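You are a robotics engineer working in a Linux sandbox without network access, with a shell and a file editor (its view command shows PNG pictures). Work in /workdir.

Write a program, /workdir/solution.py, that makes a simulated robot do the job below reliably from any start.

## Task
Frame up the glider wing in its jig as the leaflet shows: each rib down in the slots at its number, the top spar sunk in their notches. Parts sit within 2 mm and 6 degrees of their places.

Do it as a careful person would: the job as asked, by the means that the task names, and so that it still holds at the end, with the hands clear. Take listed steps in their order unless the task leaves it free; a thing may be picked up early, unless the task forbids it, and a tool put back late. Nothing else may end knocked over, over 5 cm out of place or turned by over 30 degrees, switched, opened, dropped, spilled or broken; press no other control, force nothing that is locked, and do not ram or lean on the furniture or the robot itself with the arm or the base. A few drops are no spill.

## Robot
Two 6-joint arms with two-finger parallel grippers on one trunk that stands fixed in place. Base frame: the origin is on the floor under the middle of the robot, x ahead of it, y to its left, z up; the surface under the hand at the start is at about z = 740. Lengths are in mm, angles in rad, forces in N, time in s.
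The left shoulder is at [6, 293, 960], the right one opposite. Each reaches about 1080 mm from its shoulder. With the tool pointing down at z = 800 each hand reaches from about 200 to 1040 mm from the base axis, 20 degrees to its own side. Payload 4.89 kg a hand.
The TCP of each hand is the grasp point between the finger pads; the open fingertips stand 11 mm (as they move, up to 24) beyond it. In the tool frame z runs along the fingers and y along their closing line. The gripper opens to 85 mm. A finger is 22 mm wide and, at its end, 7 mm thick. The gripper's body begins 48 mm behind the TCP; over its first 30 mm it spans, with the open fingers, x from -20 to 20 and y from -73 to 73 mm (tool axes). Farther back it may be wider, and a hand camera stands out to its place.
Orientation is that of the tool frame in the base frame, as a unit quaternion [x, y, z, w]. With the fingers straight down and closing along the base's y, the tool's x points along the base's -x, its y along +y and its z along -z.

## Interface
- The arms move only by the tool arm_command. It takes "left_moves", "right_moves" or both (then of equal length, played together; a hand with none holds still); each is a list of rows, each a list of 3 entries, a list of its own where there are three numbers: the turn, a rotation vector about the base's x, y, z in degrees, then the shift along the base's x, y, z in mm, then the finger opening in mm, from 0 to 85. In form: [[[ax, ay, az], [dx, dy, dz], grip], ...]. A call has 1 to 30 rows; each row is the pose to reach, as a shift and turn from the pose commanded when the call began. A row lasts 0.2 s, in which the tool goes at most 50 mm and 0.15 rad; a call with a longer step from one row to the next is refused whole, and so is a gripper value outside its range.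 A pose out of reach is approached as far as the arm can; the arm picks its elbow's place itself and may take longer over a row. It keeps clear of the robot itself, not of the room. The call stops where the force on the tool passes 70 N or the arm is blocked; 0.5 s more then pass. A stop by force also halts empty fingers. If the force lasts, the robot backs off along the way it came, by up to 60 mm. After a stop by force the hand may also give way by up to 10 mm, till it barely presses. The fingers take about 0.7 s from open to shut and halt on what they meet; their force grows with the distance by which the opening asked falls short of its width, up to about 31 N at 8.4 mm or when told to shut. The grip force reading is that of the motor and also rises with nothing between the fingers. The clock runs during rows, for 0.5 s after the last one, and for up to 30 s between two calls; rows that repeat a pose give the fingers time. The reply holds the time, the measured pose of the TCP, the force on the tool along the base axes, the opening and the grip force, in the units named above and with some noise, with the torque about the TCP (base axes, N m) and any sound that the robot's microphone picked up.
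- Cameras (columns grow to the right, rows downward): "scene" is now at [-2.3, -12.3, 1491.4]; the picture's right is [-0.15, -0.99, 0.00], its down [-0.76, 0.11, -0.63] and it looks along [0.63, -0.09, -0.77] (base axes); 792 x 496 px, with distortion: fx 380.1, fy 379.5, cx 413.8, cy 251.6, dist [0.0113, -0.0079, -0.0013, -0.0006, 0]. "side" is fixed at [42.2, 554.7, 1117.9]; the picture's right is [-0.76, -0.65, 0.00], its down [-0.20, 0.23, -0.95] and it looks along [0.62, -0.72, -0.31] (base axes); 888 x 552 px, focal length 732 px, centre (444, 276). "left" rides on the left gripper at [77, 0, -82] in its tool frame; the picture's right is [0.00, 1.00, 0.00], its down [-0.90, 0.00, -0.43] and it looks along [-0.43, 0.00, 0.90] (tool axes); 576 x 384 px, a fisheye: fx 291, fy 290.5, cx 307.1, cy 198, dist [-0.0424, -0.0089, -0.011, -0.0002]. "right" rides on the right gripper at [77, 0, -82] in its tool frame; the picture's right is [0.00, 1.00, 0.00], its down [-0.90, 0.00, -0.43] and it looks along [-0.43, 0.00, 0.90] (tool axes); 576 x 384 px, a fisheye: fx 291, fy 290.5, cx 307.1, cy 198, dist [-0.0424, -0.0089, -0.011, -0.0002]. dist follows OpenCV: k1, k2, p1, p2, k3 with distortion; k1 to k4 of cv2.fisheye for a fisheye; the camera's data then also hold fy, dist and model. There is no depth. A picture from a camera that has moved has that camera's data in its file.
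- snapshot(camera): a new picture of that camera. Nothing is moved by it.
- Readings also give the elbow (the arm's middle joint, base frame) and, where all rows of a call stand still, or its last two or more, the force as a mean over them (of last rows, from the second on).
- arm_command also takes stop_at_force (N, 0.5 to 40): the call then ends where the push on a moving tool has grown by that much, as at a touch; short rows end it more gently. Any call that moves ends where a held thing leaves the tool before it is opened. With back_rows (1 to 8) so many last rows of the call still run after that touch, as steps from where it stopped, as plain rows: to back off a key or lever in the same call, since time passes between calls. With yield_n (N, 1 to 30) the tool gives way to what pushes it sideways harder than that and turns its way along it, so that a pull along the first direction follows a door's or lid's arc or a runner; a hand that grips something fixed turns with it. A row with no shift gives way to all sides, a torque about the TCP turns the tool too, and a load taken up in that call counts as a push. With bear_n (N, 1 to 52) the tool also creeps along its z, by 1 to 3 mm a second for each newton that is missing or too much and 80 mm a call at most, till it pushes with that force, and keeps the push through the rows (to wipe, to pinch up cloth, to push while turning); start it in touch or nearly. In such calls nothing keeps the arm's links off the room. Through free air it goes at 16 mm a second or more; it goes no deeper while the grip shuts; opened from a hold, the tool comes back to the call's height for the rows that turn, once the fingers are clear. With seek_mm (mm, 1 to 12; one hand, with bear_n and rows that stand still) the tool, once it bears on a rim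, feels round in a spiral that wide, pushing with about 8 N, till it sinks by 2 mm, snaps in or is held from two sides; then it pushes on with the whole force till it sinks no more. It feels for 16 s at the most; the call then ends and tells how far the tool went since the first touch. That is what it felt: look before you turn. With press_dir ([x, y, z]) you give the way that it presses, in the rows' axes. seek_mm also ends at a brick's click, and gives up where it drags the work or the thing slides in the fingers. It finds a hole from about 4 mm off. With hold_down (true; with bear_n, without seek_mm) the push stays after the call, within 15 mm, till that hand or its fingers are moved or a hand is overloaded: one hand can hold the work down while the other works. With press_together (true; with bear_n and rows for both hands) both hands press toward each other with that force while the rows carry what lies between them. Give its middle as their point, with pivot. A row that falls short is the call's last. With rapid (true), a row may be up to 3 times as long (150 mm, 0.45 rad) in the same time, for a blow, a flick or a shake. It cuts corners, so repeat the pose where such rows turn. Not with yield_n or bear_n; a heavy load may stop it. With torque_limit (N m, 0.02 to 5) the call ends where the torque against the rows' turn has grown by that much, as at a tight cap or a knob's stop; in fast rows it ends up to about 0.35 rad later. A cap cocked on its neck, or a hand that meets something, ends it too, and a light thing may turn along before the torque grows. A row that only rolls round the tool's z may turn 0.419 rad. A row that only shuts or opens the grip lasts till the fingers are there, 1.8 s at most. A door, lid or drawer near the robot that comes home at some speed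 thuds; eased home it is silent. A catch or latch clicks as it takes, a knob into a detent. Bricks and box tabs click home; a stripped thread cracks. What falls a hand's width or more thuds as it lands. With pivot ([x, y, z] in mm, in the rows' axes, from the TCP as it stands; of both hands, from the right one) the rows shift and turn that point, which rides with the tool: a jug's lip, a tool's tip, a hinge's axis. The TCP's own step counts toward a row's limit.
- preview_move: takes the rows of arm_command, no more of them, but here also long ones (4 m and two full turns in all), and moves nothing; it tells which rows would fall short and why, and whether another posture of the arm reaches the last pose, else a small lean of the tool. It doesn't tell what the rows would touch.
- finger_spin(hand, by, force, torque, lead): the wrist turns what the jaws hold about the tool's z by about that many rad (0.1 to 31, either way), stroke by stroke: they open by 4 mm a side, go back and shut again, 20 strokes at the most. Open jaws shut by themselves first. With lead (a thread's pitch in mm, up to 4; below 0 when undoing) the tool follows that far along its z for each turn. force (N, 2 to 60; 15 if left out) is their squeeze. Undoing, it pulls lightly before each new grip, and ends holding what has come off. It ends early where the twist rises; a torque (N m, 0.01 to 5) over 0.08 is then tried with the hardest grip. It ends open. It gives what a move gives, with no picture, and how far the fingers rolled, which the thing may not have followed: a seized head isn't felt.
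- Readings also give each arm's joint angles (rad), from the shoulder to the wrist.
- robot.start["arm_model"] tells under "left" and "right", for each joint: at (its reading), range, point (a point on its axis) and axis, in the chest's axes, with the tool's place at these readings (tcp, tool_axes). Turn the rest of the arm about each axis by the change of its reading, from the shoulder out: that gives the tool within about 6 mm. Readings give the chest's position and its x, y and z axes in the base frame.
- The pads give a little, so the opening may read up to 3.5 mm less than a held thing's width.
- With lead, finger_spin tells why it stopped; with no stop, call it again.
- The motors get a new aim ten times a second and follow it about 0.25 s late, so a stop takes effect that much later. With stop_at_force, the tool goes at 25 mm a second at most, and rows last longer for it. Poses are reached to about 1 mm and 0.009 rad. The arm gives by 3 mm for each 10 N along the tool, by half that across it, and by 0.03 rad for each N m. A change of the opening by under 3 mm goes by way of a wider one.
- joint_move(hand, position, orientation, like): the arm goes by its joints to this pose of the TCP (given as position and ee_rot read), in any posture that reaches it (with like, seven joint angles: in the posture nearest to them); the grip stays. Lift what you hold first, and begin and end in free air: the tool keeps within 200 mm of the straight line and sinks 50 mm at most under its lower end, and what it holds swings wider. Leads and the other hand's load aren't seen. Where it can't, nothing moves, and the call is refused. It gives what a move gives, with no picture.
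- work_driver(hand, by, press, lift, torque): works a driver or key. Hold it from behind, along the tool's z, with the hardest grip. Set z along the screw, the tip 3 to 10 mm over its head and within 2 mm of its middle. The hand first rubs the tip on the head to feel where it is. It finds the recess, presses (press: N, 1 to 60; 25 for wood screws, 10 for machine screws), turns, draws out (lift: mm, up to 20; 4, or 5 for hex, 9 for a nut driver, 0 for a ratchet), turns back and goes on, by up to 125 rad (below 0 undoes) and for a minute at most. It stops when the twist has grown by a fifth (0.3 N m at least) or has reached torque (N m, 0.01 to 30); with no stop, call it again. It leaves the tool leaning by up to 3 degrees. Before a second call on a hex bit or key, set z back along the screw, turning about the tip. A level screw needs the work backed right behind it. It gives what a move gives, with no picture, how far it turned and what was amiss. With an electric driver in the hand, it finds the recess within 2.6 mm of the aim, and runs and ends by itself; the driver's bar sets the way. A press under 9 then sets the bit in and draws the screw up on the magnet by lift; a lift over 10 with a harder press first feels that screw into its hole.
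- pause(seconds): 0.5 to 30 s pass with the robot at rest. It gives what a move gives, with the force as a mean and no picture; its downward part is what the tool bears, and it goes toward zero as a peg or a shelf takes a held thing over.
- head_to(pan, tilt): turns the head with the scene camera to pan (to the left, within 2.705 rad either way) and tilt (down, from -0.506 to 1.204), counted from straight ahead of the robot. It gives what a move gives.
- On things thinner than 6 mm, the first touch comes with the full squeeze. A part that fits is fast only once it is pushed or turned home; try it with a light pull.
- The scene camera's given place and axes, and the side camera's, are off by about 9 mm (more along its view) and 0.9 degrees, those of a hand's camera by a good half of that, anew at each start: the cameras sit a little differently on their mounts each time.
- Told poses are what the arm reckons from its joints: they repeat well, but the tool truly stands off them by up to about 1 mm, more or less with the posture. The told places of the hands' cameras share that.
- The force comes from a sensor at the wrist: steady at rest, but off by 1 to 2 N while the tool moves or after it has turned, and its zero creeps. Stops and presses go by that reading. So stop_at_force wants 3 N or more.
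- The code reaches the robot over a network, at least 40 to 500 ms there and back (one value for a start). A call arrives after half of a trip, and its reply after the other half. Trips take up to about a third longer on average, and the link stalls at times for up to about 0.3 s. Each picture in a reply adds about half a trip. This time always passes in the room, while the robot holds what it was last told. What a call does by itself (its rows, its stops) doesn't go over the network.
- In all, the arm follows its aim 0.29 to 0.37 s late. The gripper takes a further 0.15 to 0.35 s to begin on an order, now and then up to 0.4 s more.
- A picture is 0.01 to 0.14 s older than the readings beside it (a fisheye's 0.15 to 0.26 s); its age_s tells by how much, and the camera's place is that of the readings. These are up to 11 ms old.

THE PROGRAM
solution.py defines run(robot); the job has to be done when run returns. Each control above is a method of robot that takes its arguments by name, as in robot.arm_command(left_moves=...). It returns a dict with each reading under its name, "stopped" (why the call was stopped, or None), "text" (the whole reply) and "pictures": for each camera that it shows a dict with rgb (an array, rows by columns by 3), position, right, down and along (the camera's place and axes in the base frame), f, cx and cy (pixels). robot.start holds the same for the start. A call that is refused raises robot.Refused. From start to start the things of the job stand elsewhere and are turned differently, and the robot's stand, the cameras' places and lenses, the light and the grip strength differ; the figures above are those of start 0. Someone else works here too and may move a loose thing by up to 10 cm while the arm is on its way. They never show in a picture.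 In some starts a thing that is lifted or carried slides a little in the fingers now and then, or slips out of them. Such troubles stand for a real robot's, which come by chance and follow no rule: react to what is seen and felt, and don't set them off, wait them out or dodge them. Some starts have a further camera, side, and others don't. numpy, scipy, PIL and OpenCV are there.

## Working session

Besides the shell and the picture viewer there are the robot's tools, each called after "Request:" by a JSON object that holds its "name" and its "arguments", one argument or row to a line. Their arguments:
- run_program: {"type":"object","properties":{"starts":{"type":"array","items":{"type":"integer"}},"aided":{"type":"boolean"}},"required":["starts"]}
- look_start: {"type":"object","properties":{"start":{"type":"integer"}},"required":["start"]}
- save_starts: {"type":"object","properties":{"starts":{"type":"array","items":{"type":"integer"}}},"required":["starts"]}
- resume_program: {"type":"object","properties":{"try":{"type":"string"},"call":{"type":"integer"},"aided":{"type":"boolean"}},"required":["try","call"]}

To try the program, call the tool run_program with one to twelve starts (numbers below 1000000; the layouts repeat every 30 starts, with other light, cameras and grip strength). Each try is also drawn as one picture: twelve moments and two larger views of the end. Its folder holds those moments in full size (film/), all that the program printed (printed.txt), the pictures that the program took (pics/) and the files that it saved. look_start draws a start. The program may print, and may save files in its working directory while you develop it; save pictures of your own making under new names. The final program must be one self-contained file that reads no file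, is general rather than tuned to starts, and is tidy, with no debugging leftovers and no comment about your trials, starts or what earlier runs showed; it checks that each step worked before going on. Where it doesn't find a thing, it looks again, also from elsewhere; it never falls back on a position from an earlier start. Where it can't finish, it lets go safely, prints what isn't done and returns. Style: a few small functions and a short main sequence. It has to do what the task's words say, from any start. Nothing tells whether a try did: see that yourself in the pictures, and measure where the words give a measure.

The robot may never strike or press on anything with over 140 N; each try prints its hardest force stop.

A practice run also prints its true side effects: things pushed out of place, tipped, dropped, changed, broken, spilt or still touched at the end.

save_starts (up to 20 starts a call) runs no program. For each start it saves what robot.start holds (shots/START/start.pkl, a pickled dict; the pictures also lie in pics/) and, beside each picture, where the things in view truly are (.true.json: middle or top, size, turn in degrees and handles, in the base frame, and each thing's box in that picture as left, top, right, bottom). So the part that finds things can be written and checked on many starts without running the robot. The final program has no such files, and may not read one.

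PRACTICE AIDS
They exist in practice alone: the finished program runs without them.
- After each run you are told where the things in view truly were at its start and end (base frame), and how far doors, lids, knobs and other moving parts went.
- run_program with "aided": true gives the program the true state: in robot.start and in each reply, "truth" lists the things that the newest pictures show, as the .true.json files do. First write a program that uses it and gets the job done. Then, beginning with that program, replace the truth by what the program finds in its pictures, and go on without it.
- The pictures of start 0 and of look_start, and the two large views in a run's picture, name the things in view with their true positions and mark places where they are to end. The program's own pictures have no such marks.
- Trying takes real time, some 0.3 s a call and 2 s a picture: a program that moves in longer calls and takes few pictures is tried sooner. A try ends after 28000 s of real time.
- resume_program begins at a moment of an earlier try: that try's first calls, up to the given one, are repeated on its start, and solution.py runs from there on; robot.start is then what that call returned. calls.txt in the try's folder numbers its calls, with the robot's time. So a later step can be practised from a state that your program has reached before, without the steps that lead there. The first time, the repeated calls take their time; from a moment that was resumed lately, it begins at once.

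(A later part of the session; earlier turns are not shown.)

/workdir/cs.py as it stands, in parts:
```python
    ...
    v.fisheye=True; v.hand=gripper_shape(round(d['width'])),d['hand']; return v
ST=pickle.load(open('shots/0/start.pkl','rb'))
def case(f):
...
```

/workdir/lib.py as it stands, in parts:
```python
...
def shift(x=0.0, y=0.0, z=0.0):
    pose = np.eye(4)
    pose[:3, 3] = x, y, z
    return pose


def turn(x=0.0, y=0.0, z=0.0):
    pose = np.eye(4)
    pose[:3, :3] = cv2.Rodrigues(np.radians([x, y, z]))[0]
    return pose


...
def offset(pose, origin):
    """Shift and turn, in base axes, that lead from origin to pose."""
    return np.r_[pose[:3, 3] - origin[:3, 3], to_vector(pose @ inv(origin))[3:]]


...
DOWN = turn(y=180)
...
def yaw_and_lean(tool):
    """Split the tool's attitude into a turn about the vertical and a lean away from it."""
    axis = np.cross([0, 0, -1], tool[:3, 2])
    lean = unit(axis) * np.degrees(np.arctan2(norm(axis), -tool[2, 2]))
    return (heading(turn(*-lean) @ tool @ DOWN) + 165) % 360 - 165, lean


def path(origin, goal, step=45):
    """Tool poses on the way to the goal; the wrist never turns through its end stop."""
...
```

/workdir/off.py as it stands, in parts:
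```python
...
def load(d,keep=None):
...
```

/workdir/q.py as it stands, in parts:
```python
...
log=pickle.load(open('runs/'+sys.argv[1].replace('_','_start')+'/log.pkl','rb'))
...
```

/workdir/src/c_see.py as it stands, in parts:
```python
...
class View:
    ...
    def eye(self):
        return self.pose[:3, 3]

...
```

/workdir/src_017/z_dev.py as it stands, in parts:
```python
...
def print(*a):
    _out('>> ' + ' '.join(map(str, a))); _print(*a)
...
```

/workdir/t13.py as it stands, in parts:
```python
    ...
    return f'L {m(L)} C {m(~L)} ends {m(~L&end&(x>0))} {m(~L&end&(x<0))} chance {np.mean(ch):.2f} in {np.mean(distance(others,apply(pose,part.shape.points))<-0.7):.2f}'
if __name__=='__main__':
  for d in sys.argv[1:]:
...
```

```bash
cd /workdir && python3 q.py 019_120 131 150 2>&1 | cut -c1-260; cat q.py; sed -n '/\[148\]/,+8p' runs/019_start120/notes.txt; for s in 99 119 131 135; do grep -A6 present runs/019_start$s/notes.txt | cut -c1-150; done; ls runs/019_start120/film; cat exp_ho.py
```

```text
131 arm_command left 3 t 373.7 L [632.1, 81.8, 778.4] R [361.2, -422.3, 1019.1] F [-0.1, 0.4, 0.2] [-1.6, -0.5, -0.8] w 85.1 None
132 arm_command left 5 t 375.9 L [632.2, 81.6, 813.6] R [361.3, -422.3, 1019.1] F [-0.1, 0.1, -0.3] [-1.8, -0.9, -0.6] w 85.1 None
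133 arm_command left 19 t 380.8 L [570.0, 14.2, 1017.7] R [361.2, -422.3, 1019.1] F [1.8, 0.2, 0.0] [-1.3, -0.5, -0.9] w 85.1 None
134 arm_command right 23 t 384.5 L [570.0, 14.1, 1017.8] R [422.9, -272.3, 997.4] F [1.8, 0.3, 0.2] [-1.4, -3.0, -1.0] w 85.1 None
135 snapshot {'camera': 'right'}
136 arm_command right 14 t 386.9 L [570.0, 14.2, 1017.7] R [422.9, -272.3, 997.3] F [1.8, 0.2, 0.3] [-2.1, -3.3, -1.2] w 85.1 None
137 snapshot {'camera': 'right'}
138 arm_command right 11 t 392.1 L [570.0, 14.2, 1017.8] R [422.9, -272.3, 997.3] F [1.8, 0.2, 0.2] [-2.3, -2.8, -1.3] w 40.3 None
139 snapshot {'camera': 'right'}
140 arm_command right 19 t 394.1 L [570.0, 14.1, 1017.8] R [422.9, -272.3, 997.3] F [2.1, 0.0, 0.3] [-1.9, -2.6, -1.3] w 40.3 None
141 arm_command right 30 t 395.4 L [570.0, 14.1, 1017.8] R [422.9, -272.3, 997.3] F [1.6, 0.2, 0.1] [0.1, -0.1, 0.1] w 40.3 None
142 arm_command right 28 t 396.8 L [570.0, 14.2, 1017.8] R [422.9, -272.3, 997.3] F [1.8, 0.1, 0.0] [0.2, 0.0, 0.1] w 40.3 None
143 arm_command right 26 t 398.1 L [570.0, 14.1, 1017.8] R [422.9, -272.3, 997.3] F [1.9, 0.2, 0.2] [0.2, -0.1, 0.1] w 40.3 None
144 arm_command right 5 t 400.1 L [569.9, 14.2, 1017.8] R [385.2, -306.4, 1030.8] F [1.5, 0.1, 0.3] [-0.2, -0.3, -0.2] w 40.3 None
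145 arm_command left 3 t 401.8 L [569.9, 14.1, 1017.8] R [385.2, -306.4, 1030.7] F [1.9, 0.1, 0.4] [0.3, -0.2, -0.6] w 40.3 None
146 arm_command right 14 t 405.8 L [570.0, 14.1, 1017.8] R [360.8, -422.6, 1020.7] F [2.2, 0.5, 0.2] [1.1, 2.3, 0.6] w 40.3 None
147 arm_command left 23 t 411.5 L [485.1, 9.6, 793.8] R [360.8, -422.6, 1020.7] F [0.9, 0.0, 0.8] [0.8, 1.9, 0.9] w 40.3 None
148 arm_command left 9 t 414.5 L [485.4, 9.1, 764.0] R [360.8, -422.6, 1020.7] F [0.0, 0.0, 0.7] [0.5, 1.8, 0.9] w 40.3 stopped in row 9 (left hand): the force on the tool changed by as much as was asked; the commanded pose now lies on the row's line, as far a
149 arm_command left 3 t 416.8 L [485.4, 9.1, 764.0] R [360.8, -422.6, 1020.7] F [-0.3, -0.2, -0.1] [0.5, 2.0, 0.6] w 40.3 None
150 arm_command left 5 t 419.0 L [485.2, 9.0, 798.9] R [360.8, -422.6, 1020.7] F [-0.2, -0.7, -0.7] [0.7, 2.0, 0.7] w 40.3 None
from off import *
log=pickle.load(open('runs/'+sys.argv[1].replace('_','_start')+'/log.pkl','rb'))
for n in range(int(sys.argv[2]),int(sys.argv[3])+1):
    name,kw,r=log[n]
    if name=='snapshot': print(n,name,kw); continue
    side='left' if 'left_moves' in kw else 'right'
    print(n,name,side,len(kw.get(side+'_moves',[])),'t',r.get('t'),'L',r['left_position'],'R',r['right_position'],'F',r['left_force'],r['right_force'],'w',r['right_gripper_width'],r['stopped'])
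    if len(sys.argv)>4: print('    ',r['left_joint angles'],r['right_joint angles'],r['left_elbow'],r['right_elbow'])
  [148] stopped in row 9 (left hand): touch
155 confirm trailing edge 0.80 @[484.6 -21.8 742.0] h-90 r-166 err[-0.4 -0.8 1.0] y-100 t165
>> trailing edge: neither hand can grip it where it lies
159 confirm trailing edge 0.85 @[484.6 -21.9 742.3] h-90 r-166 err[-0.4 -0.9 1.3] y-100 t165
>> trailing edge: neither hand can grip it where it lies
163 confirm trailing edge 0.86 @[484.4 -21.8 742.5] h-90 r-166 err[-0.6 -0.8 1.5] y-100 t165
>> trailing edge: neither hand can grip it where it lies
167 confirm trailing edge 0.84 @[484.4 -21.8 742.0] h-90 r-166 err[-0.6 -0.8 1.0] y-100 t165
>> trailing edge: neither hand can grip it where it lies
166 present 180.00 [0.9 -0.3 0.6 -0.0 -0.1 0.2] [0.1 0.8 0.0 1.2 0.4 0.7 -1.6]
  [167] right hand out of reach, approached as far as the arm can: row 11 (row 11: the arm would meet the robot's body; short by 5.0 mm and 0.017 rad)
  [169] right hand out of reach, approached as far as the arm can: row 3 (row 3: the arm would meet the robot's body; short by 17.0 mm and 0.087 rad)
170 offered 0.66 [-0.9 -0.0 0.3 0.0 -0.5 0.2] @[580.0 -19.8 1020.6] h-45 r90 err[0.0 1.2 0.6] y-47 t103
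  [171] right hand out of reach, approached as far as the arm can: row 1 (row 1: the arm would meet the robot's body; short by 24.0 mm and 0.087 rad)
172 pick right 0.46 grip [0.0 -0.0 20.2 0.0 -0.0 0.0] 19.78 40 @[580.0 -19.8 1020.2] h-45 r90 err[0.0 1.2 0.2] y-47 t103
  [173] right hand out of reach, approached as far as the arm can: row 1 (row 1: the arm would meet the robot's body; short by 14.0 mm and 0.052 rad)
175 present 180.00 [0.4 0.3 0.1 0.2 -0.1 0.1] [0.1 0.9 0.0 1.0 0.3 0.6 -1.6]
  [176] right hand out of reach, approached as far as the arm can: row 11 (row 11: the arm would meet the robot's body; short by 6.0 mm and 0.035 rad)
  [178] right hand out of reach, approached as far as the arm can: row 3 (row 3: the arm would meet the robot's body; short by 17.0 mm and 0.087 rad)
179 offered 0.57 [-0.8 1.0 1.4 -12.6 -1.0 0.0] @[578.8 -20.0 1021.8] h-46 r78 err[-1.2 1.0 2.8] y-45 t87
  [180] right hand out of reach, approached as far as the arm can: row 1 (row 1: the arm would meet the robot's body; short by 24.0 mm and 0.087 rad)
181 pick right 0.78 grip [0.0 -0.0 20.2 0.0 -0.0 0.0] 19.78 40 @[578.8 -20.0 1021.6] h-46 r78 err[-1.2 1.0 2.6] y-45 t87
  [182] right hand out of reach, approached as far as the arm can: row 1 (row 1: the arm would meet the robot's body; short by 14.0 mm and 0.035 rad)
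151 present 180.00 [-0.3 0.6 -0.3 0.3 0.0 0.1] [0.1 0.9 0.0 1.0 0.3 0.6 -1.6]
  [152] right hand out of reach, approached as far as the arm can: row 11 (row 11: the arm would meet the robot's body; short by 5.0 mm and 0.017 rad)
  [154] right hand out of reach, approached as far as the arm can: row 3 (row 3: the arm would meet the robot's body; short by 17.0 mm and 0.087 rad)
155 offered 0.80 [-1.3 1.9 1.5 0.1 -0.8 0.1] @[577.7 -19.4 1021.6] h-46 r90 err[-1.3 1.6 1.6] y-45 t92
  [156] right hand out of reach, approached as far as the arm can: row 1 (row 1: the arm would meet the robot's body; short by 24.0 mm and 0.087 rad)
157 pick right 0.72 grip [0.0 -0.0 20.2 0.0 -0.0 0.0] 19.78 40 @[577.7 -19.4 1021.2] h-46 r90 err[-1.3 1.6 1.2] y-45 t92
  [158] right hand out of reach, approached as far as the arm can: row 1 (row 1: the arm would meet the robot's body; short by 14.0 mm and 0.052 rad)
144 present 180.00 [-0.7 0.0 -0.2 0.1 0.0 -0.0] [0.1 0.9 0.0 1.0 0.3 0.6 -1.6]
  [145] right hand out of reach, approached as far as the arm can: row 11 (row 11: the arm would meet the robot's body; short by 5.0 mm and 0.017 rad)
  [147] right hand out of reach, approached as far as the arm can: row 3 (row 3: the arm would meet the robot's body; short by 17.0 mm and 0.087 rad)
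148 offered 0.76 [-1.0 1.6 3.2 0.1 -1.1 0.3] @[576.1 -21.4 1021.3] h-46 r90 err[0.1 0.6 2.3] y-46 t91
  [149] right hand out of reach, approached as far as the arm can: row 1 (row 1: the arm would meet the robot's body; short by 23.0 mm and 0.087 rad)
150 pick right 0.51 grip [0.0 -0.0 20.2 0.0 -0.0 0.0] 19.78 40 @[576.1 -21.4 1021.3] h-46 r90 err[0.1 0.6 2.3] y-46 t91
  [151] right hand out of reach, approached as far as the arm can: row 1 (row 1: the arm would meet the robot's body; short by 14.0 mm and 0.052 rad)
00_0s.png
01_21s.png
02_39s.png
03_61s.png
04_84s.png
05_133s.png
06_183s.png
07_223s.png
08_282s.png
09_367s.png
10_441s.png
11_530s.png


def run(robot):
    bench = Bench(robot); left, right = bench.arms; part = bench.parts[0]
    bench.park(left); bench.park(right)
    for x, z, h in ((620, 1060, -50), (580, 1060, -40)):
      for roll, end in ((180, 0), (180, 180), (-180, 0)):
        pose = shift(x, -20, z) @ turn(z=h if roll > 0 else h + 180) @ turn(x=roll / 2) @ shift(*-part.middle)
        held = turn(x=-roll) @ shift(-50, 0, -14) @ turn(z=end) @ shift(z=24) @ DOWN
        grip = shift(z=24) @ DOWN
        left.opening = 13; right.opening = 85
        try:
            bench.travel(left, pose @ held)
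            note('L', x, z, h, roll, end, offset(left.pose, pose @ held), left.read('joint angles'), left.read('elbow'))
            for side in (-45, 45):
                bench.travel(right, pose @ grip @ shift(0, side, -115)); note('R', right.read('joint angles'))
            right.opening = 33
            for tw in (0, -20, 20):
                g = pose @ part.twist(tw) @ grip
                right.move(g @ shift(z=-45), 25); right.move(g, 15); note('R', tw, offset(right.pose, g), right.read('joint angles'), right.read('elbow'))
                if tw == 0: robot.snapshot(camera='scene')
                right.move(right.pose @ shift(z=-80), 25)
            left.move(left.pose @ shift(z=-100), 25); note('back', left.read('joint angles'))
            bench.park(left); bench.park(right)
        except Trouble as t: print(t)
```

View /workdir/runs/019_start120/film.png

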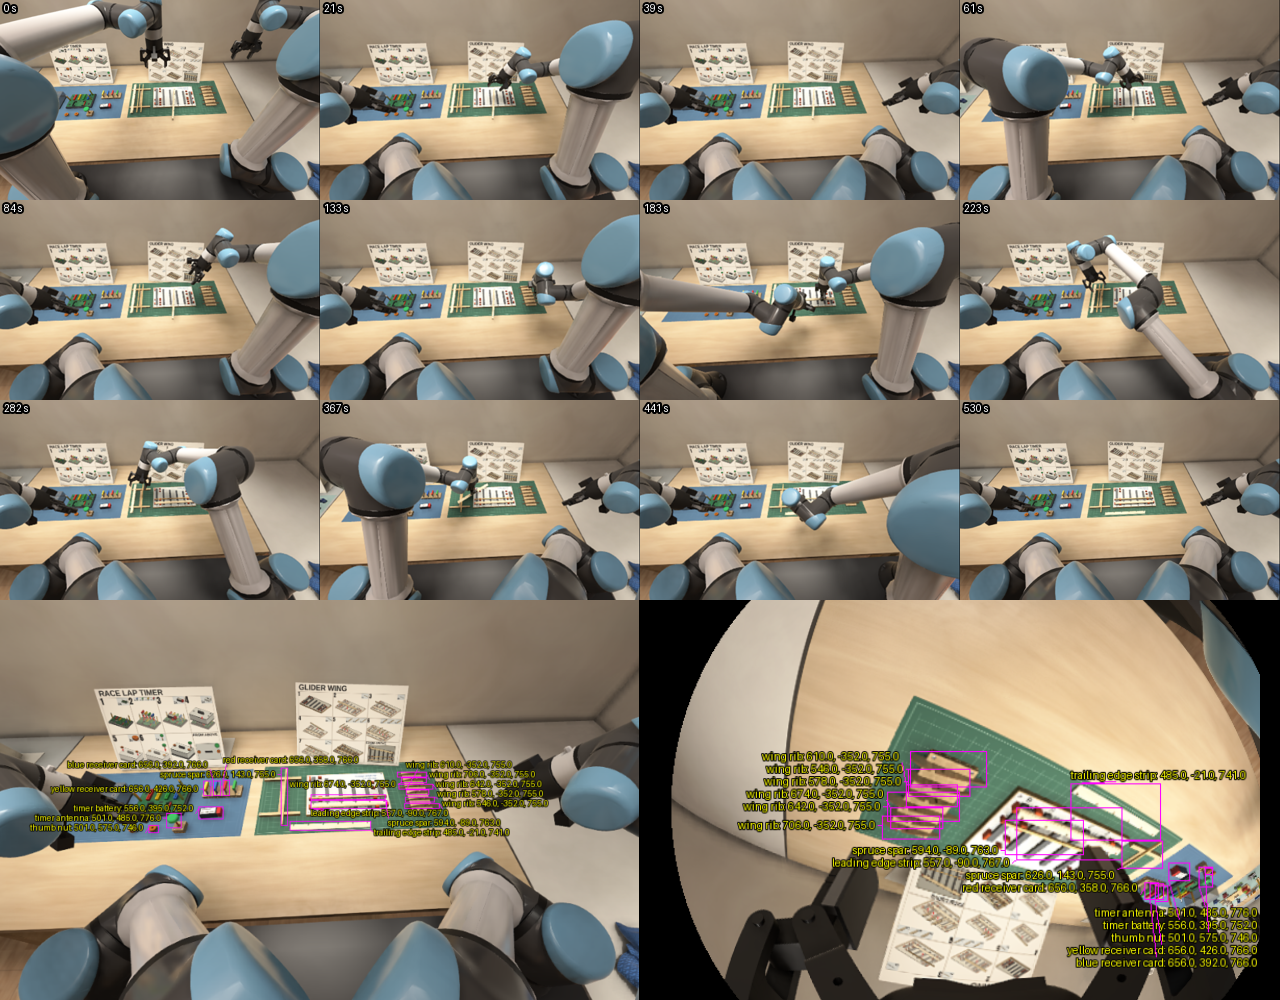

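```bash
cd /workdir && python3 q.py 019_120 133 136 1 2>&1 | cut -c1-260; ls runs | grep -e 015 -e 016 ; cat runs/016_*/notes.txt | cut -c1-170 | head -70; python3 - <<'E'
import pickle
l=pickle.load(open('runs/019_start120/log.pkl','rb'))
print(l[0][2]['arm_model'])
E
```

```text
133 arm_command left 19 t 380.8 L [570.0, 14.2, 1017.7] R [361.2, -422.3, 1019.1] F [1.8, 0.2, 0.0] [-1.3, -0.5, -0.9] w 85.1 None
     [0.143, 0.89, 0.0, 0.965, 0.283, 0.635, -1.574] [-0.911, -0.841, 0.0, 2.438, 1.651, 1.133, -1.422] [386.1, 366.2, 1227.0] [-129.0, -165.1, 1242.9]
134 arm_command right 23 t 384.5 L [570.0, 14.1, 1017.8] R [422.9, -272.3, 997.4] F [1.8, 0.3, 0.2] [-1.4, -3.0, -1.0] w 85.1 None
     [0.143, 0.89, 0.0, 0.965, 0.283, 0.635, -1.574] [-0.623, -0.705, 0.0, 2.765, 2.372, 0.614, -0.34] [386.0, 366.0, 1227.9] [-160.2, -254.0, 1284.1]
135 snapshot {'camera': 'right'}
136 arm_command right 14 t 386.9 L [570.0, 14.2, 1017.7] R [422.9, -272.3, 997.3] F [1.8, 0.2, 0.3] [-2.1, -3.3, -1.2] w 85.1 None
     [0.143, 0.89, 0.0, 0.965, 0.283, 0.635, -1.574] [-0.623, -0.705, 0.0, 2.765, 2.372, 0.614, -0.342] [386.0, 366.0, 1227.9] [-158.9, -254.0, 1283.8]
016_start69
3 L 620 1060 -50 180 0 [-0.2 -0.2 -0.5 0.4 -0.0 0.2] [0.1 1.0 0.0 0.6 0.1 0.7 -1.6] [414.9 364.0 1186.9]
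  [4] right hand out of reach, approached as far as the arm can: row 14 (row 14: the arm would meet the robot's body; short by 17.0 mm and 0.087 rad)
4 R [-0.4 -0.3 0.0 2.8 3.2 0.7 0.3]
5 R [0.1 0.3 0.0 2.4 4.3 1.0 1.6]
7 R 0 [-0.1 0.7 -0.2 -0.4 -0.0 -0.2] [0.3 0.6 0.0 2.1 4.3 1.1 1.6] [287.2 -352.0 1313.1]
11 R -20 [0.9 -0.1 0.0 0.1 -0.0 -0.4] [0.3 0.3 0.0 2.1 3.7 1.2 1.4] [195.9 -373.9 1360.1]
  [13] right hand out of reach, approached as far as the arm can: row 6 (row 6: joint 4 at its end (1 is at the shoulder); short by 6.0 mm and 0.07 rad)
14 R 20 [-0.6 0.3 0.4 0.0 0.1 0.1] [0.3 0.8 0.0 1.9 4.7 1.2 1.7] [363.0 -328.0 1243.0]
  [15] right hand out of reach, approached as far as the arm can: row 2 (row 2: joint 4 at its end (1 is at the shoulder); short by 21.0 mm and 0.0 rad)
16 back [0.1 1.3 0.0 0.0 -0.2 0.8 -1.6]
20 L 620 1060 -50 180 180 [-0.3 0.9 -0.2 -0.1 -0.1 0.3] [0.1 1.0 0.0 0.6 0.1 0.7 1.6] [415.0 365.1 1188.0]
  [21] right hand out of reach, approached as far as the arm can: row 14 (row 14: the arm would meet the robot's body; short by 17.0 mm and 0.087 rad)
21 R [-0.4 -0.3 0.0 2.8 3.2 0.7 0.3]
22 R [0.1 0.3 0.0 2.4 4.3 1.0 1.6]
24 R 0 [-0.0 -0.5 -0.2 -0.0 0.3 -0.3] [0.3 0.6 0.0 2.1 4.3 1.1 1.6] [287.0 -353.0 1313.0]
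28 R -20 [-0.3 -0.2 0.0 -0.3 0.2 -0.2] [0.3 0.3 0.0 2.1 3.6 1.2 1.4] [194.0 -375.0 1361.0]
  [30] right hand out of reach, approached as far as the arm can: row 6 (row 6: joint 4 at its end (1 is at the shoulder); short by 6.0 mm and 0.07 rad)
31 R 20 [0.4 0.1 -0.5 0.3 -0.2 -0.2] [0.3 0.8 0.0 1.9 4.7 1.2 1.7] [364.9 -326.9 1241.0]
  [32] right hand out of reach, approached as far as the arm can: row 2 (row 2: joint 4 at its end (1 is at the shoulder); short by 22.0 mm and 0.0 rad)
33 back [0.1 1.3 0.0 0.0 -0.2 0.8 1.6]
38 L 620 1060 -50 -180 0 [-20.6 29.8 -2.8 -4.0 -12.5 0.5] [0.2 1.2 0.0 0.1 -0.0 0.7 1.5] [454.9 339.0 1094.0]
39 R [0.1 0.3 0.0 2.4 4.3 1.0 -1.6]
40 R [0.1 0.6 0.0 2.4 4.6 1.0 -1.6]
42 R 0 [-2.4 -0.9 -0.6 0.0 0.3 0.2] [0.3 0.6 0.0 2.1 4.3 1.1 -1.6] [286.8 -354.0 1313.0]
  [45] right hand out of reach, approached as far as the arm can: row 3 (row 3: joint 4 at its end (1 is at the shoulder); short by 9.0 mm and 0.07 rad)
46 R -20 [-0.2 -0.2 -0.7 0.0 -0.3 -0.1] [0.3 0.8 0.0 1.9 4.7 1.2 -1.4] [364.9 -327.0 1242.0]
  [47] right hand out of reach, approached as far as the arm can: row 2 (row 2: joint 4 at its end (1 is at the shoulder); short by 21.0 mm and 0.0 rad)
49 R 20 [-0.3 -0.8 1.1 -0.1 -0.0 -0.3] [0.3 0.3 0.0 2.1 3.7 1.2 -1.7] [194.0 -375.0 1360.9]
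51 back [0.2 1.3 0.0 0.1 -0.1 0.7 1.5]
55 L 580 1060 -40 180 0 [-0.2 -0.2 -0.2 -0.1 0.1 0.1] [0.1 0.8 0.0 1.1 0.3 0.6 -1.6] [349.1 379.9 1269.1]
  [56] right hand out of reach, approached as far as the arm can: row 15 (row 15: the arm would meet the robot's body; short by 18.0 mm and 0.105 rad)
56 R [-0.4 -0.3 0.0 2.8 3.1 0.5 0.2]
57 R [-0.1 0.3 0.0 2.5 4.3 0.6 1.6]
59 R 0 [-0.3 -0.1 0.2 0.1 -0.0 -0.2] [0.2 0.6 0.0 2.2 4.3 0.9 1.6] [283.1 -371.1 1319.1]
63 R -20 [0.3 -0.7 -0.3 -0.2 -0.2 -0.2] [0.2 0.3 0.0 2.2 3.6 1.0 1.3] [175.0 -389.0 1368.2]
  [65] right hand out of reach, approached as far as the arm can: row 6 (row 6: joint 4 at its end (1 is at the shoulder); short by 11.0 mm and 0.14 rad)
  [66] right hand out of reach, approached as far as the arm can: row 2 (row 2: joint 4 at its end (1 is at the shoulder); short by 11.0 mm and 0.035 rad)
66 R 20 [-21.8 -26.7 -1.9 -4.9 4.0 0.1] [0.1 0.7 0.0 2.1 4.8 0.9 1.8] [339.9 -374.9 1277.0]
  [67] right hand out of reach, approached as far as the arm can: row 1 (row 1: joint 4 at its end (1 is at the shoulder); short by 17.0 mm and 0.0 rad)
68 back [-0.0 0.9 0.0 0.9 0.2 0.7 -1.6]
72 L 580 1060 -40 180 180 [-0.1 -0.1 0.8 0.0 -0.1 0.4] [0.1 0.7 0.0 1.1 0.3 0.6 1.6] [346.9 380.0 1271.0]
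  [73] right hand out of reach, approached as far as the arm can: row 15 (row 15: the arm would meet the robot's body; short by 19.0 mm and 0.105 rad)
73 R [-0.5 -0.3 0.0 2.8 3.1 0.5 0.2]
74 R [-0.1 0.3 0.0 2.5 4.3 0.6 1.6]
76 R 0 [-0.3 0.1 0.0 -0.3 0.0 -0.3] [0.2 0.6 0.0 2.2 4.3 0.9 1.6] [280.9 -371.0 1320.1]
80 R -20 [0.2 0.3 0.0 -0.1 -0.2 -0.0] [0.2 0.3 0.0 2.2 3.6 1.0 1.3] [175.0 -387.9 1368.0]
  [82] right hand out of reach, approached as far as the arm can: row 6 (row 6: joint 4 at its end (1 is at the shoulder); short by 12.0 mm and 0.14 rad)
  [83] right hand out of reach, approached as far as the arm can: row 2 (row 2: joint 4 at its end (1 is at the shoulder); short by 11.0 mm and 0.035 rad)
83 R 20 [-21.6 -26.6 -2.5 -4.6 4.1 0.3] [0.1 0.7 0.0 2.1 4.8 0.9 1.8] [340.0 -374.9 1276.0]
  [84] right hand out of reach, approached as far as the arm can: row 1 (row 1: joint 4 at its end (1 is at the shoulder); short by 17.0 mm and 0.0 rad)
85 back [-0.0 0.9 0.0 0.9 0.2 0.7 1.6]
  [88] right hand out of reach, approached as far as the arm can: row 21 (row 21: the arm would meet the other arm; short by 9.0 mm and 0.052 rad)
90 L 580 1060 -40 -180 0 [-0.5 0.2 0.5 0.1 -0.3 0.1] [0.2 1.1 0.0 0.5 0.0 0.5 1.6] [422.0 344.9 1170.2]
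91 R [-0.1 0.3 0.0 2.5 4.3 0.6 -1.6]
92 R [-0.1 0.6 0.0 2.5 4.7 0.6 -1.6]
94 R 0 [0.4 0.1 0.0 -0.2 -0.0 0.2] [0.2 0.6 0.0 2.2 4.3 0.9 -1.6] [282.0 -372.0 1318.9]
  [97] right hand out of reach, approached as far as the arm can: row 2 (row 2: joint 4 at its end (1 is at the shoulder); short by 4.0 mm and 0.035 rad)
  [98] right hand out of reach, approached as far as the arm can: row 2 (row 2: joint 4 at its end (1 is at the shoulder); short by 6.0 mm and 0.035 rad)
98 R -20 [-22.3 -27.6 -2.0 -4.9 3.8 -0.1] [0.1 0.7 0.0 2.1 4.8 0.9 -1.4] [339.8 -375.1 1277.2]
  [99] right hand out of reach, approached as far as the arm can: row 1 (row 1: joint 4 at its end (1 is at the shoulder); short by 17.0 mm and 0.0 rad)
101 R 20 [-0.1 0.8 0.4 -0.1 -0.0 -0.3] [0.2 0.3 0.0 2.2 3.6 1.0 -1.8] [174.1 -388.0 1367.9]
103 back [0.1 1.3 0.0 0.1 -0.2 0.6 1.6]
>> cpu 1 calls 107 pics 6
{'left': {'at': [0.46356, 0.32725, 0.0, 1.35088, 1.67779, 1.57027, 0.46426], 'range': [[-2.96706, 2.96706], [-1.65806, 1.95477], [0.0, 0.0], [0.03491, 2.86234], [-1.15192, 4.76475], [-2.96706, 2.96706], [-3.05433, 3.05433]], 'point': [[60.0, 420.0, 0.0], [-1.7, 296.6, 0.0], [-1.7, 296.6, 0.0], [179.1, 352.7, 402.4], [527.7, 178.4, 360.4], [470.9, 64.8, 360.4], [560.3, 20.1, 260.4]], 'axis': [[0.0, 0.0, -1.0], [0.4471, 0.8945, 0.0], [0.0, 0.0, 0.0], [0.4471, 0.8945, 0.0], [-0.4471, -0.8945, 0.0], [0.8945, -0.4471, -0.0004], [0.0006, 0.0003, 1.0]], 'slides': [False, False, False, False, False, False, False], 'tcp': [560.2, 20.0, 118.3], 'tool_axes': [[-1.0, -0.0009, 0.0006], [-0.0009, 1.0, -0.0003], [-0.0006, -0.0003, -1.0]]}, 'right': {'at': [-0.3166, 0.18309, 0.0, 1.57778, 1.76034, 1.56765, -0.31364], 'range': [[-2.96706, 2.96706], [-1.65806, 1.95477], [0.0, 0.0], [0.03491, 2.86234], [-1.15192, 4.76475], [-2.96706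, 2.96706], [-3.05433, 3.05433]], 'point': [[60.0, -420.0, 0.0], [103.0, -288.9, 0.0], [103.0, -288.9, 0.0], [135.7, -437.4, 417.9], [501.5, -557.3, 343.8], [541.1, -436.6, 343.8], [636.1, -467.4, 243.8]], 'axis': [[0.0, 0.0, 1.0], [0.3114, 0.9503, 0.0], [0.0, 0.0, 0.0], [0.3114, 0.9503, 0.0], [-0.3114, -0.9503, 0.0], [-0.9503, 0.3114, 0.0006], [0.0005, 0.0032, -1.0]], 'slides': [False, False, False, False, False, False, False], 'tcp': [636.2, -467.0, 101.7], 'tool_axes': [[-1.0, 0.003, -0.0004], [0.003, 1.0, 0.0032], [0.0005, 0.0032, -1.0]]}}
```

```bash
cd /workdir && export OMP_NUM_THREADS=1; cat > ik.py <<'E'
from rp import *
M=pickle.load(open('shots/0/start.pkl','rb'))['arm_model']
def fk(side,q):
    m=M[side]; T=np.eye(4)
    for a,p,ax,x in zip(m['at'],m['point'],m['axis'],q):
        T=T@shift(*p)@turn(*np.array(ax)*np.degrees(x-a))@shift(*-np.array(p))
    t=shift(*m['tcp']); t[:3,:3]=np.array(m['tool_axes']).T
    return shift(z=960)@T@t
def track(side,q,poses):
    Q=[];E=[]
    for p in poses:
        r=least_squares(lambda x: np.r_[offset(fk(side,x),p)*[1,1,1,4,4,4],0.1*(x-q)],q); q=r.x; Q.append(q);E.append(norm(r.fun))
    return np.array(Q),max(E)
def park(side):
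    base=np.add((0,0,960),M[side]['point'][0]); s=np.sign(base[1])
    p=shift(*base+(300,0,60))@turn(z=-30*s)@turn(y=-25)@DOWN; q=np.array(M[side]['at'])
    return p,track(side,q,path(fk(side,q),p))[0][-1]
def rep(n,Q,e): print(n,'q2',Q[:,1].min().round(2),'q3',Q[:,3].min().round(2),Q[:,3].max().round(2),'q4',Q[:,4].min().round(2),Q[:,4].max().round(2),'q5',Q[:,5].min().round(2),Q[:,5].max().round(2),'q6',Q[:,6].min().round(2),Q[:,6].max().round(2),'e',round(e,1))
if __name__=='__main__':
  for x,y,z,h in ((580,-20,1020,-45),(540,220,1100,-45),(540,250,1100,-55),(540,200,1100,-55)):
    print(x,y,z,h)
    for roll in (180,):
      frame=shift(x,y,z)@turn(z=h)@turn(x=roll/2)
      for end in (0,180):
        p,q=park('right'); W=[p]+[frame@shift(0,s,135)@turn(z=end)@DOWN for s in (-45,45)]
        for tw in (0,-15,15): W+=[frame@turn(x=tw)@shift(z=k)@turn(z=end)@DOWN for k in (65,20,100)]
        W+=[shift(650,-90,1100)@turn(z=-90)@DOWN]
        rep(f' R end{end} yaw{yaw_and_lean(W[1])[0]:.0f}',*track('right',q,sum((path(a,b) for a,b in zip(W,W[1:])),[])))
        p,q=park('left'); W=[p,shift(630,50,840)@turn(z=-50)@DOWN]
        for al in (-50,50): W+=[frame@turn(x=-roll)@shift(al,0,k)@turn(z=end)@DOWN for k in (20,120)]
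        W+=[p]
        rep(f' L end{end} yaw{yaw_and_lean(W[2])[0]:.0f}',*track('left',q,sum((path(a,b) for a,b in zip(W,W[1:])),[])))
E
python3 ik.py; python3 - <<'E'
import pickle,glob
S=set()
for f in glob.glob('/workdir/shots/*/start.pkl'):
    s=pickle.load(open(f,'rb')); S.add((tuple(s['chest position']),tuple(s['arm_model']['left']['point'][0])))
print(S)
E
```

```text
580 -20 1020 -45
 R end0 yaw-45 q2 -0.89 q3 1.18 2.86 q4 1.59 5.03 q5 0.55 1.57 q6 -1.32 1.88 e 0.1
 L end0 yaw-45 q2 -0.72 q3 -2.44 2.47 q4 -1.01 2.42 q5 0.58 1.57 q6 -1.57 -0.5 e 19.2
 R end180 yaw135 q2 -0.89 q3 1.18 2.86 q4 1.59 5.03 q5 0.55 1.57 q6 -1.88 1.88 e 0.0
 L end180 yaw135 q2 -0.72 q3 -2.44 2.47 q4 -1.01 2.42 q5 0.58 1.57 q6 -1.41 1.61 e 19.2
540 220 1100 -45
 R end0 yaw-45 q2 -0.93 q3 1.18 2.69 q4 1.59 4.49 q5 0.89 1.57 q6 -1.27 1.88 e 0.0
 L end0 yaw-45 q2 -0.85 q3 0.44 2.47 q4 -0.07 2.42 q5 0.91 1.57 q6 -1.57 -0.5 e 0.0
 R end180 yaw135 q2 -0.93 q3 1.18 2.7 q4 1.59 4.49 q5 0.89 1.57 q6 -1.58 1.88 e 0.0
 L end180 yaw135 q2 -0.85 q3 0.44 2.47 q4 -0.08 2.42 q5 0.91 1.57 q6 -1.41 1.57 e 0.0
540 250 1100 -55
 R end0 yaw-55 q2 -0.97 q3 1.18 2.69 q4 1.59 4.4 q5 0.98 1.89 q6 -1.26 1.88 e 0.0
 L end0 yaw-55 q2 -0.72 q3 -2.44 2.47 q4 -1.01 2.42 q5 1.06 1.57 q6 -1.57 -0.5 e 10.6
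 R end180 yaw125 q2 -0.97 q3 1.18 2.69 q4 1.59 4.4 q5 0.98 1.89 q6 -1.65 1.88 e 0.0
 L end180 yaw125 q2 -0.72 q3 -2.44 2.47 q4 -1.01 2.42 q5 1.06 1.57 q6 -1.41 1.57 e 10.6
540 200 1100 -55
 R end0 yaw-55 q2 -0.98 q3 1.18 2.71 q4 1.59 4.49 q5 0.95 1.82 q6 -1.27 1.88 e 0.0
 L end0 yaw-55 q2 -0.85 q3 -0.0 2.47 q4 -0.29 2.42 q5 0.99 1.57 q6 -1.57 -0.5 e 11.7
 R end180 yaw125 q2 -0.98 q3 1.18 2.72 q4 1.59 4.49 q5 0.95 1.82 q6 -1.63 1.88 e 0.0
 L end180 yaw125 q2 -0.72 q3 -2.44 2.47 q4 -1.01 2.42 q5 0.99 1.57 q6 -1.41 1.57 e 11.8
{((-0.1, 0.1, 960.0), (60.0, 420.0, 0.0)), ((0.1, -0.0, 959.9), (60.0, 420.0, 0.0)), ((-0.0, -0.0, 960.1), (60.0, 420.0, 0.0)), ((-0.0, -0.0, 960.0), (60.0, 420.0, 0.0)), ((-0.2, 0.1, 959.9), (60.0, 420.0, 0.0)), ((0.0, 0.2, 959.9), (60.0, 420.0, 0.0)), ((0.1, 0.2, 959.8), (60.0, 420.0, 0.0)), ((-0.1, 0.0, 960.2), (60.0, 420.0, 0.0)), ((0.1, -0.1, 960.1), (60.0, 420.0, 0.0)), ((-0.1, -0.0, 960.1), (60.0, 420.0, 0.0)), ((-0.0, -0.1, 959.9), (60.0, 420.0, 0.0)), ((0.1, 0.1, 960.1), (60.0, 420.0, 0.0)), ((0.1, 0.1, 960.0), (60.0, 420.0, 0.0)), ((-0.2, 0.0, 960.2), (60.0, 420.0, 0.0)), ((0.2, 0.1, 959.9), (60.0, 420.0, 0.0)), ((0.1, -0.2, 960.1), (60.0, 420.0, 0.0)), ((-0.1, 0.1, 960.1), (60.0, 420.0, 0.0)), ((-0.2, -0.0, 960.1), (60.0, 420.0, 0.0)), ((-0.1, 0.0, 959.9), (60.0, 420.0, 0.0)), ((-0.1, -0.1, 960.1), (60.0, 420.0, 0.0)), ((-0.0, 0.1, 960.0), (60.0, 420.0, 0.0)), ((0.1, -0.2, 960.0), (60.0, 420.0, 0.0)), ((-0.1, 0.0, 960.0), (60.0, 420.0, 0.0)), ((0.0, -0.1, 960.1), (60.0, 420.0, 0.0)), ((-0.2, -0.1, 959.9), (60.0, 420.0, 0.0)), ((0.0, -0.2, 960.2), (60.0, 420.0, 0.0)), ((0.1, 0.1, 960.2), (60.0, 420.0, 0.0)), ((0.1, -0.2, 959.9), (60.0, 420.0, 0.0)), ((-0.1, -0.1, 959.9), (60.0, 420.0, 0.0)), ((0.2, -0.0, 960.0), (60.0, 420.0, 0.0)), ((-0.1,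 -0.1, 959.8), (60.0, 420.0, 0.0)), ((0.0, -0.0, 959.9), (60.0, 420.0, 0.0)), ((-0.2, 0.1, 960.0), (60.0, 420.0, 0.0))}
```

```bash
cd /workdir && export OMP_NUM_THREADS=1; cat > ik2.py <<'E'
from ik import *
for P in ((500,200,1080),(510,230,1090)):
    for roll in (180,195,150,120,90,55):
      x,y,z=np.array((450,-20,1020))+np.clip(abs(roll)/90-1,0,1)*(np.array(P)-(450,-20,1020))
      print(P,roll)
      frame=shift(x,y,z)@turn(z=-45)@turn(x=roll/2)
      for end in (0,):
        p,q=park('right'); W=[p,shift(550,-330,1050)@DOWN]+[frame@shift(0,s,135)@turn(z=end)@DOWN for s in (-45,45)]
        for tw in (0,-15,15): W+=[frame@turn(x=tw)@shift(z=k)@turn(z=end)@DOWN for k in (65,20,100)]
        W+=[shift(650,-90,1100)@turn(z=-90)@DOWN]
        rep(f' R end{end} yaw{yaw_and_lean(W[1])[0]:.0f}',*track('right',q,sum((path(a,b) for a,b in zip(W,W[1:])),[])))
        p,q=park('left'); W=[p,shift(630,50,840)@turn(z=-50)@DOWN]
        for al in (-40,40): W+=[frame@turn(x=-roll)@shift(al,0,k)@turn(z=end)@DOWN for k in (20,120)]
        W+=[p]
        rep(f' L end{end} yaw{yaw_and_lean(W[2])[0]:.0f}',*track('left',q,sum((path(a,b) for a,b in zip(W,W[1:])),[])))
E
python3 ik2.py
```

```text
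(500, 200, 1080) 180
 R end0 yaw0 q2 -0.7 q3 1.18 2.44 q4 1.59 4.6 q5 1.15 1.57 q6 -1.11 1.88 e 0.0
 L end0 yaw-45 q2 -0.85 q3 0.85 2.47 q4 0.14 2.42 q5 0.89 1.57 q6 -1.57 -0.5 e 0.0
(500, 200, 1080) 195
 R end0 yaw0 q2 -0.7 q3 1.18 2.47 q4 1.59 4.75 q5 1.11 1.57 q6 -1.11 1.88 e 0.0
 L end0 yaw-45 q2 -0.85 q3 0.84 2.47 q4 0.05 2.42 q5 0.9 1.57 q6 -1.68 -0.5 e 0.0
(500, 200, 1080) 150
 R end0 yaw0 q2 -0.7 q3 1.18 2.51 q4 1.59 4.39 q5 1.15 1.57 q6 -1.11 1.88 e 0.0
 L end0 yaw-45 q2 -0.85 q3 1.0 2.47 q4 0.45 2.42 q5 0.81 1.57 q6 -1.41 -0.5 e 0.0
(500, 200, 1080) 120
 R end0 yaw0 q2 -0.7 q3 1.18 2.55 q4 1.59 3.98 q5 1.17 1.57 q6 -1.11 1.88 e 0.0
 L end0 yaw-45 q2 -0.85 q3 1.14 2.47 q4 0.8 2.42 q5 0.79 1.57 q6 -1.41 -0.5 e 0.0
(500, 200, 1080) 90
 R end0 yaw0 q2 -0.7 q3 1.18 2.59 q4 1.59 3.53 q5 1.14 1.57 q6 -1.11 1.88 e 0.0
 L end0 yaw-45 q2 -0.85 q3 1.23 2.47 q4 1.16 2.42 q5 0.88 1.57 q6 -1.41 -0.5 e 0.0
(500, 200, 1080) 55
 R end0 yaw0 q2 -0.7 q3 1.18 2.4 q4 1.59 2.93 q5 1.22 1.57 q6 -1.11 1.88 e 0.0
 L end0 yaw-45 q2 -0.85 q3 1.25 2.47 q4 1.36 2.42 q5 1.12 1.57 q6 -1.41 -0.39 e 0.0
(510, 230, 1090) 180
 R end0 yaw0 q2 -0.7 q3 1.18 2.4 q4 1.59 4.52 q5 1.18 1.59 q6 -1.11 1.88 e 0.0
 L end0 yaw-45 q2 -0.85 q3 0.76 2.47 q4 0.09 2.42 q5 0.94 1.57 q6 -1.57 -0.5 e 0.0
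(510, 230, 1090) 195
 R end0 yaw0 q2 -0.7 q3 1.18 2.42 q4 1.59 4.66 q5 1.14 1.59 q6 -1.11 1.88 e 0.0
 L end0 yaw-45 q2 -0.85 q3 0.77 2.47 q4 0.0 2.42 q5 0.94 1.57 q6 -1.67 -0.5 e 0.0
(510, 230, 1090) 150
 R end0 yaw0 q2 -0.7 q3 1.18 2.46 q4 1.59 4.34 q5 1.17 1.57 q6 -1.11 1.88 e 0.0
 L end0 yaw-45 q2 -0.85 q3 0.96 2.47 q4 0.41 2.42 q5 0.84 1.57 q6 -1.41 -0.5 e 0.0
(510, 230, 1090) 120
 R end0 yaw0 q2 -0.7 q3 1.18 2.52 q4 1.59 3.95 q5 1.18 1.57 q6 -1.11 1.88 e 0.0
 L end0 yaw-45 q2 -0.85 q3 1.13 2.47 q4 0.78 2.42 q5 0.8 1.57 q6 -1.41 -0.5 e 0.0
(510, 230, 1090) 90
 R end0 yaw0 q2 -0.7 q3 1.18 2.59 q4 1.59 3.53 q5 1.14 1.57 q6 -1.11 1.88 e 0.0
 L end0 yaw-45 q2 -0.85 q3 1.23 2.47 q4 1.16 2.42 q5 0.88 1.57 q6 -1.41 -0.5 e 0.0
(510, 230, 1090) 55
 R end0 yaw0 q2 -0.7 q3 1.18 2.4 q4 1.59 2.93 q5 1.22 1.57 q6 -1.11 1.88 e 0.0
 L end0 yaw-45 q2 -0.85 q3 1.25 2.47 q4 1.36 2.42 q5 1.12 1.57 q6 -1.41 -0.39 e 0.0
```

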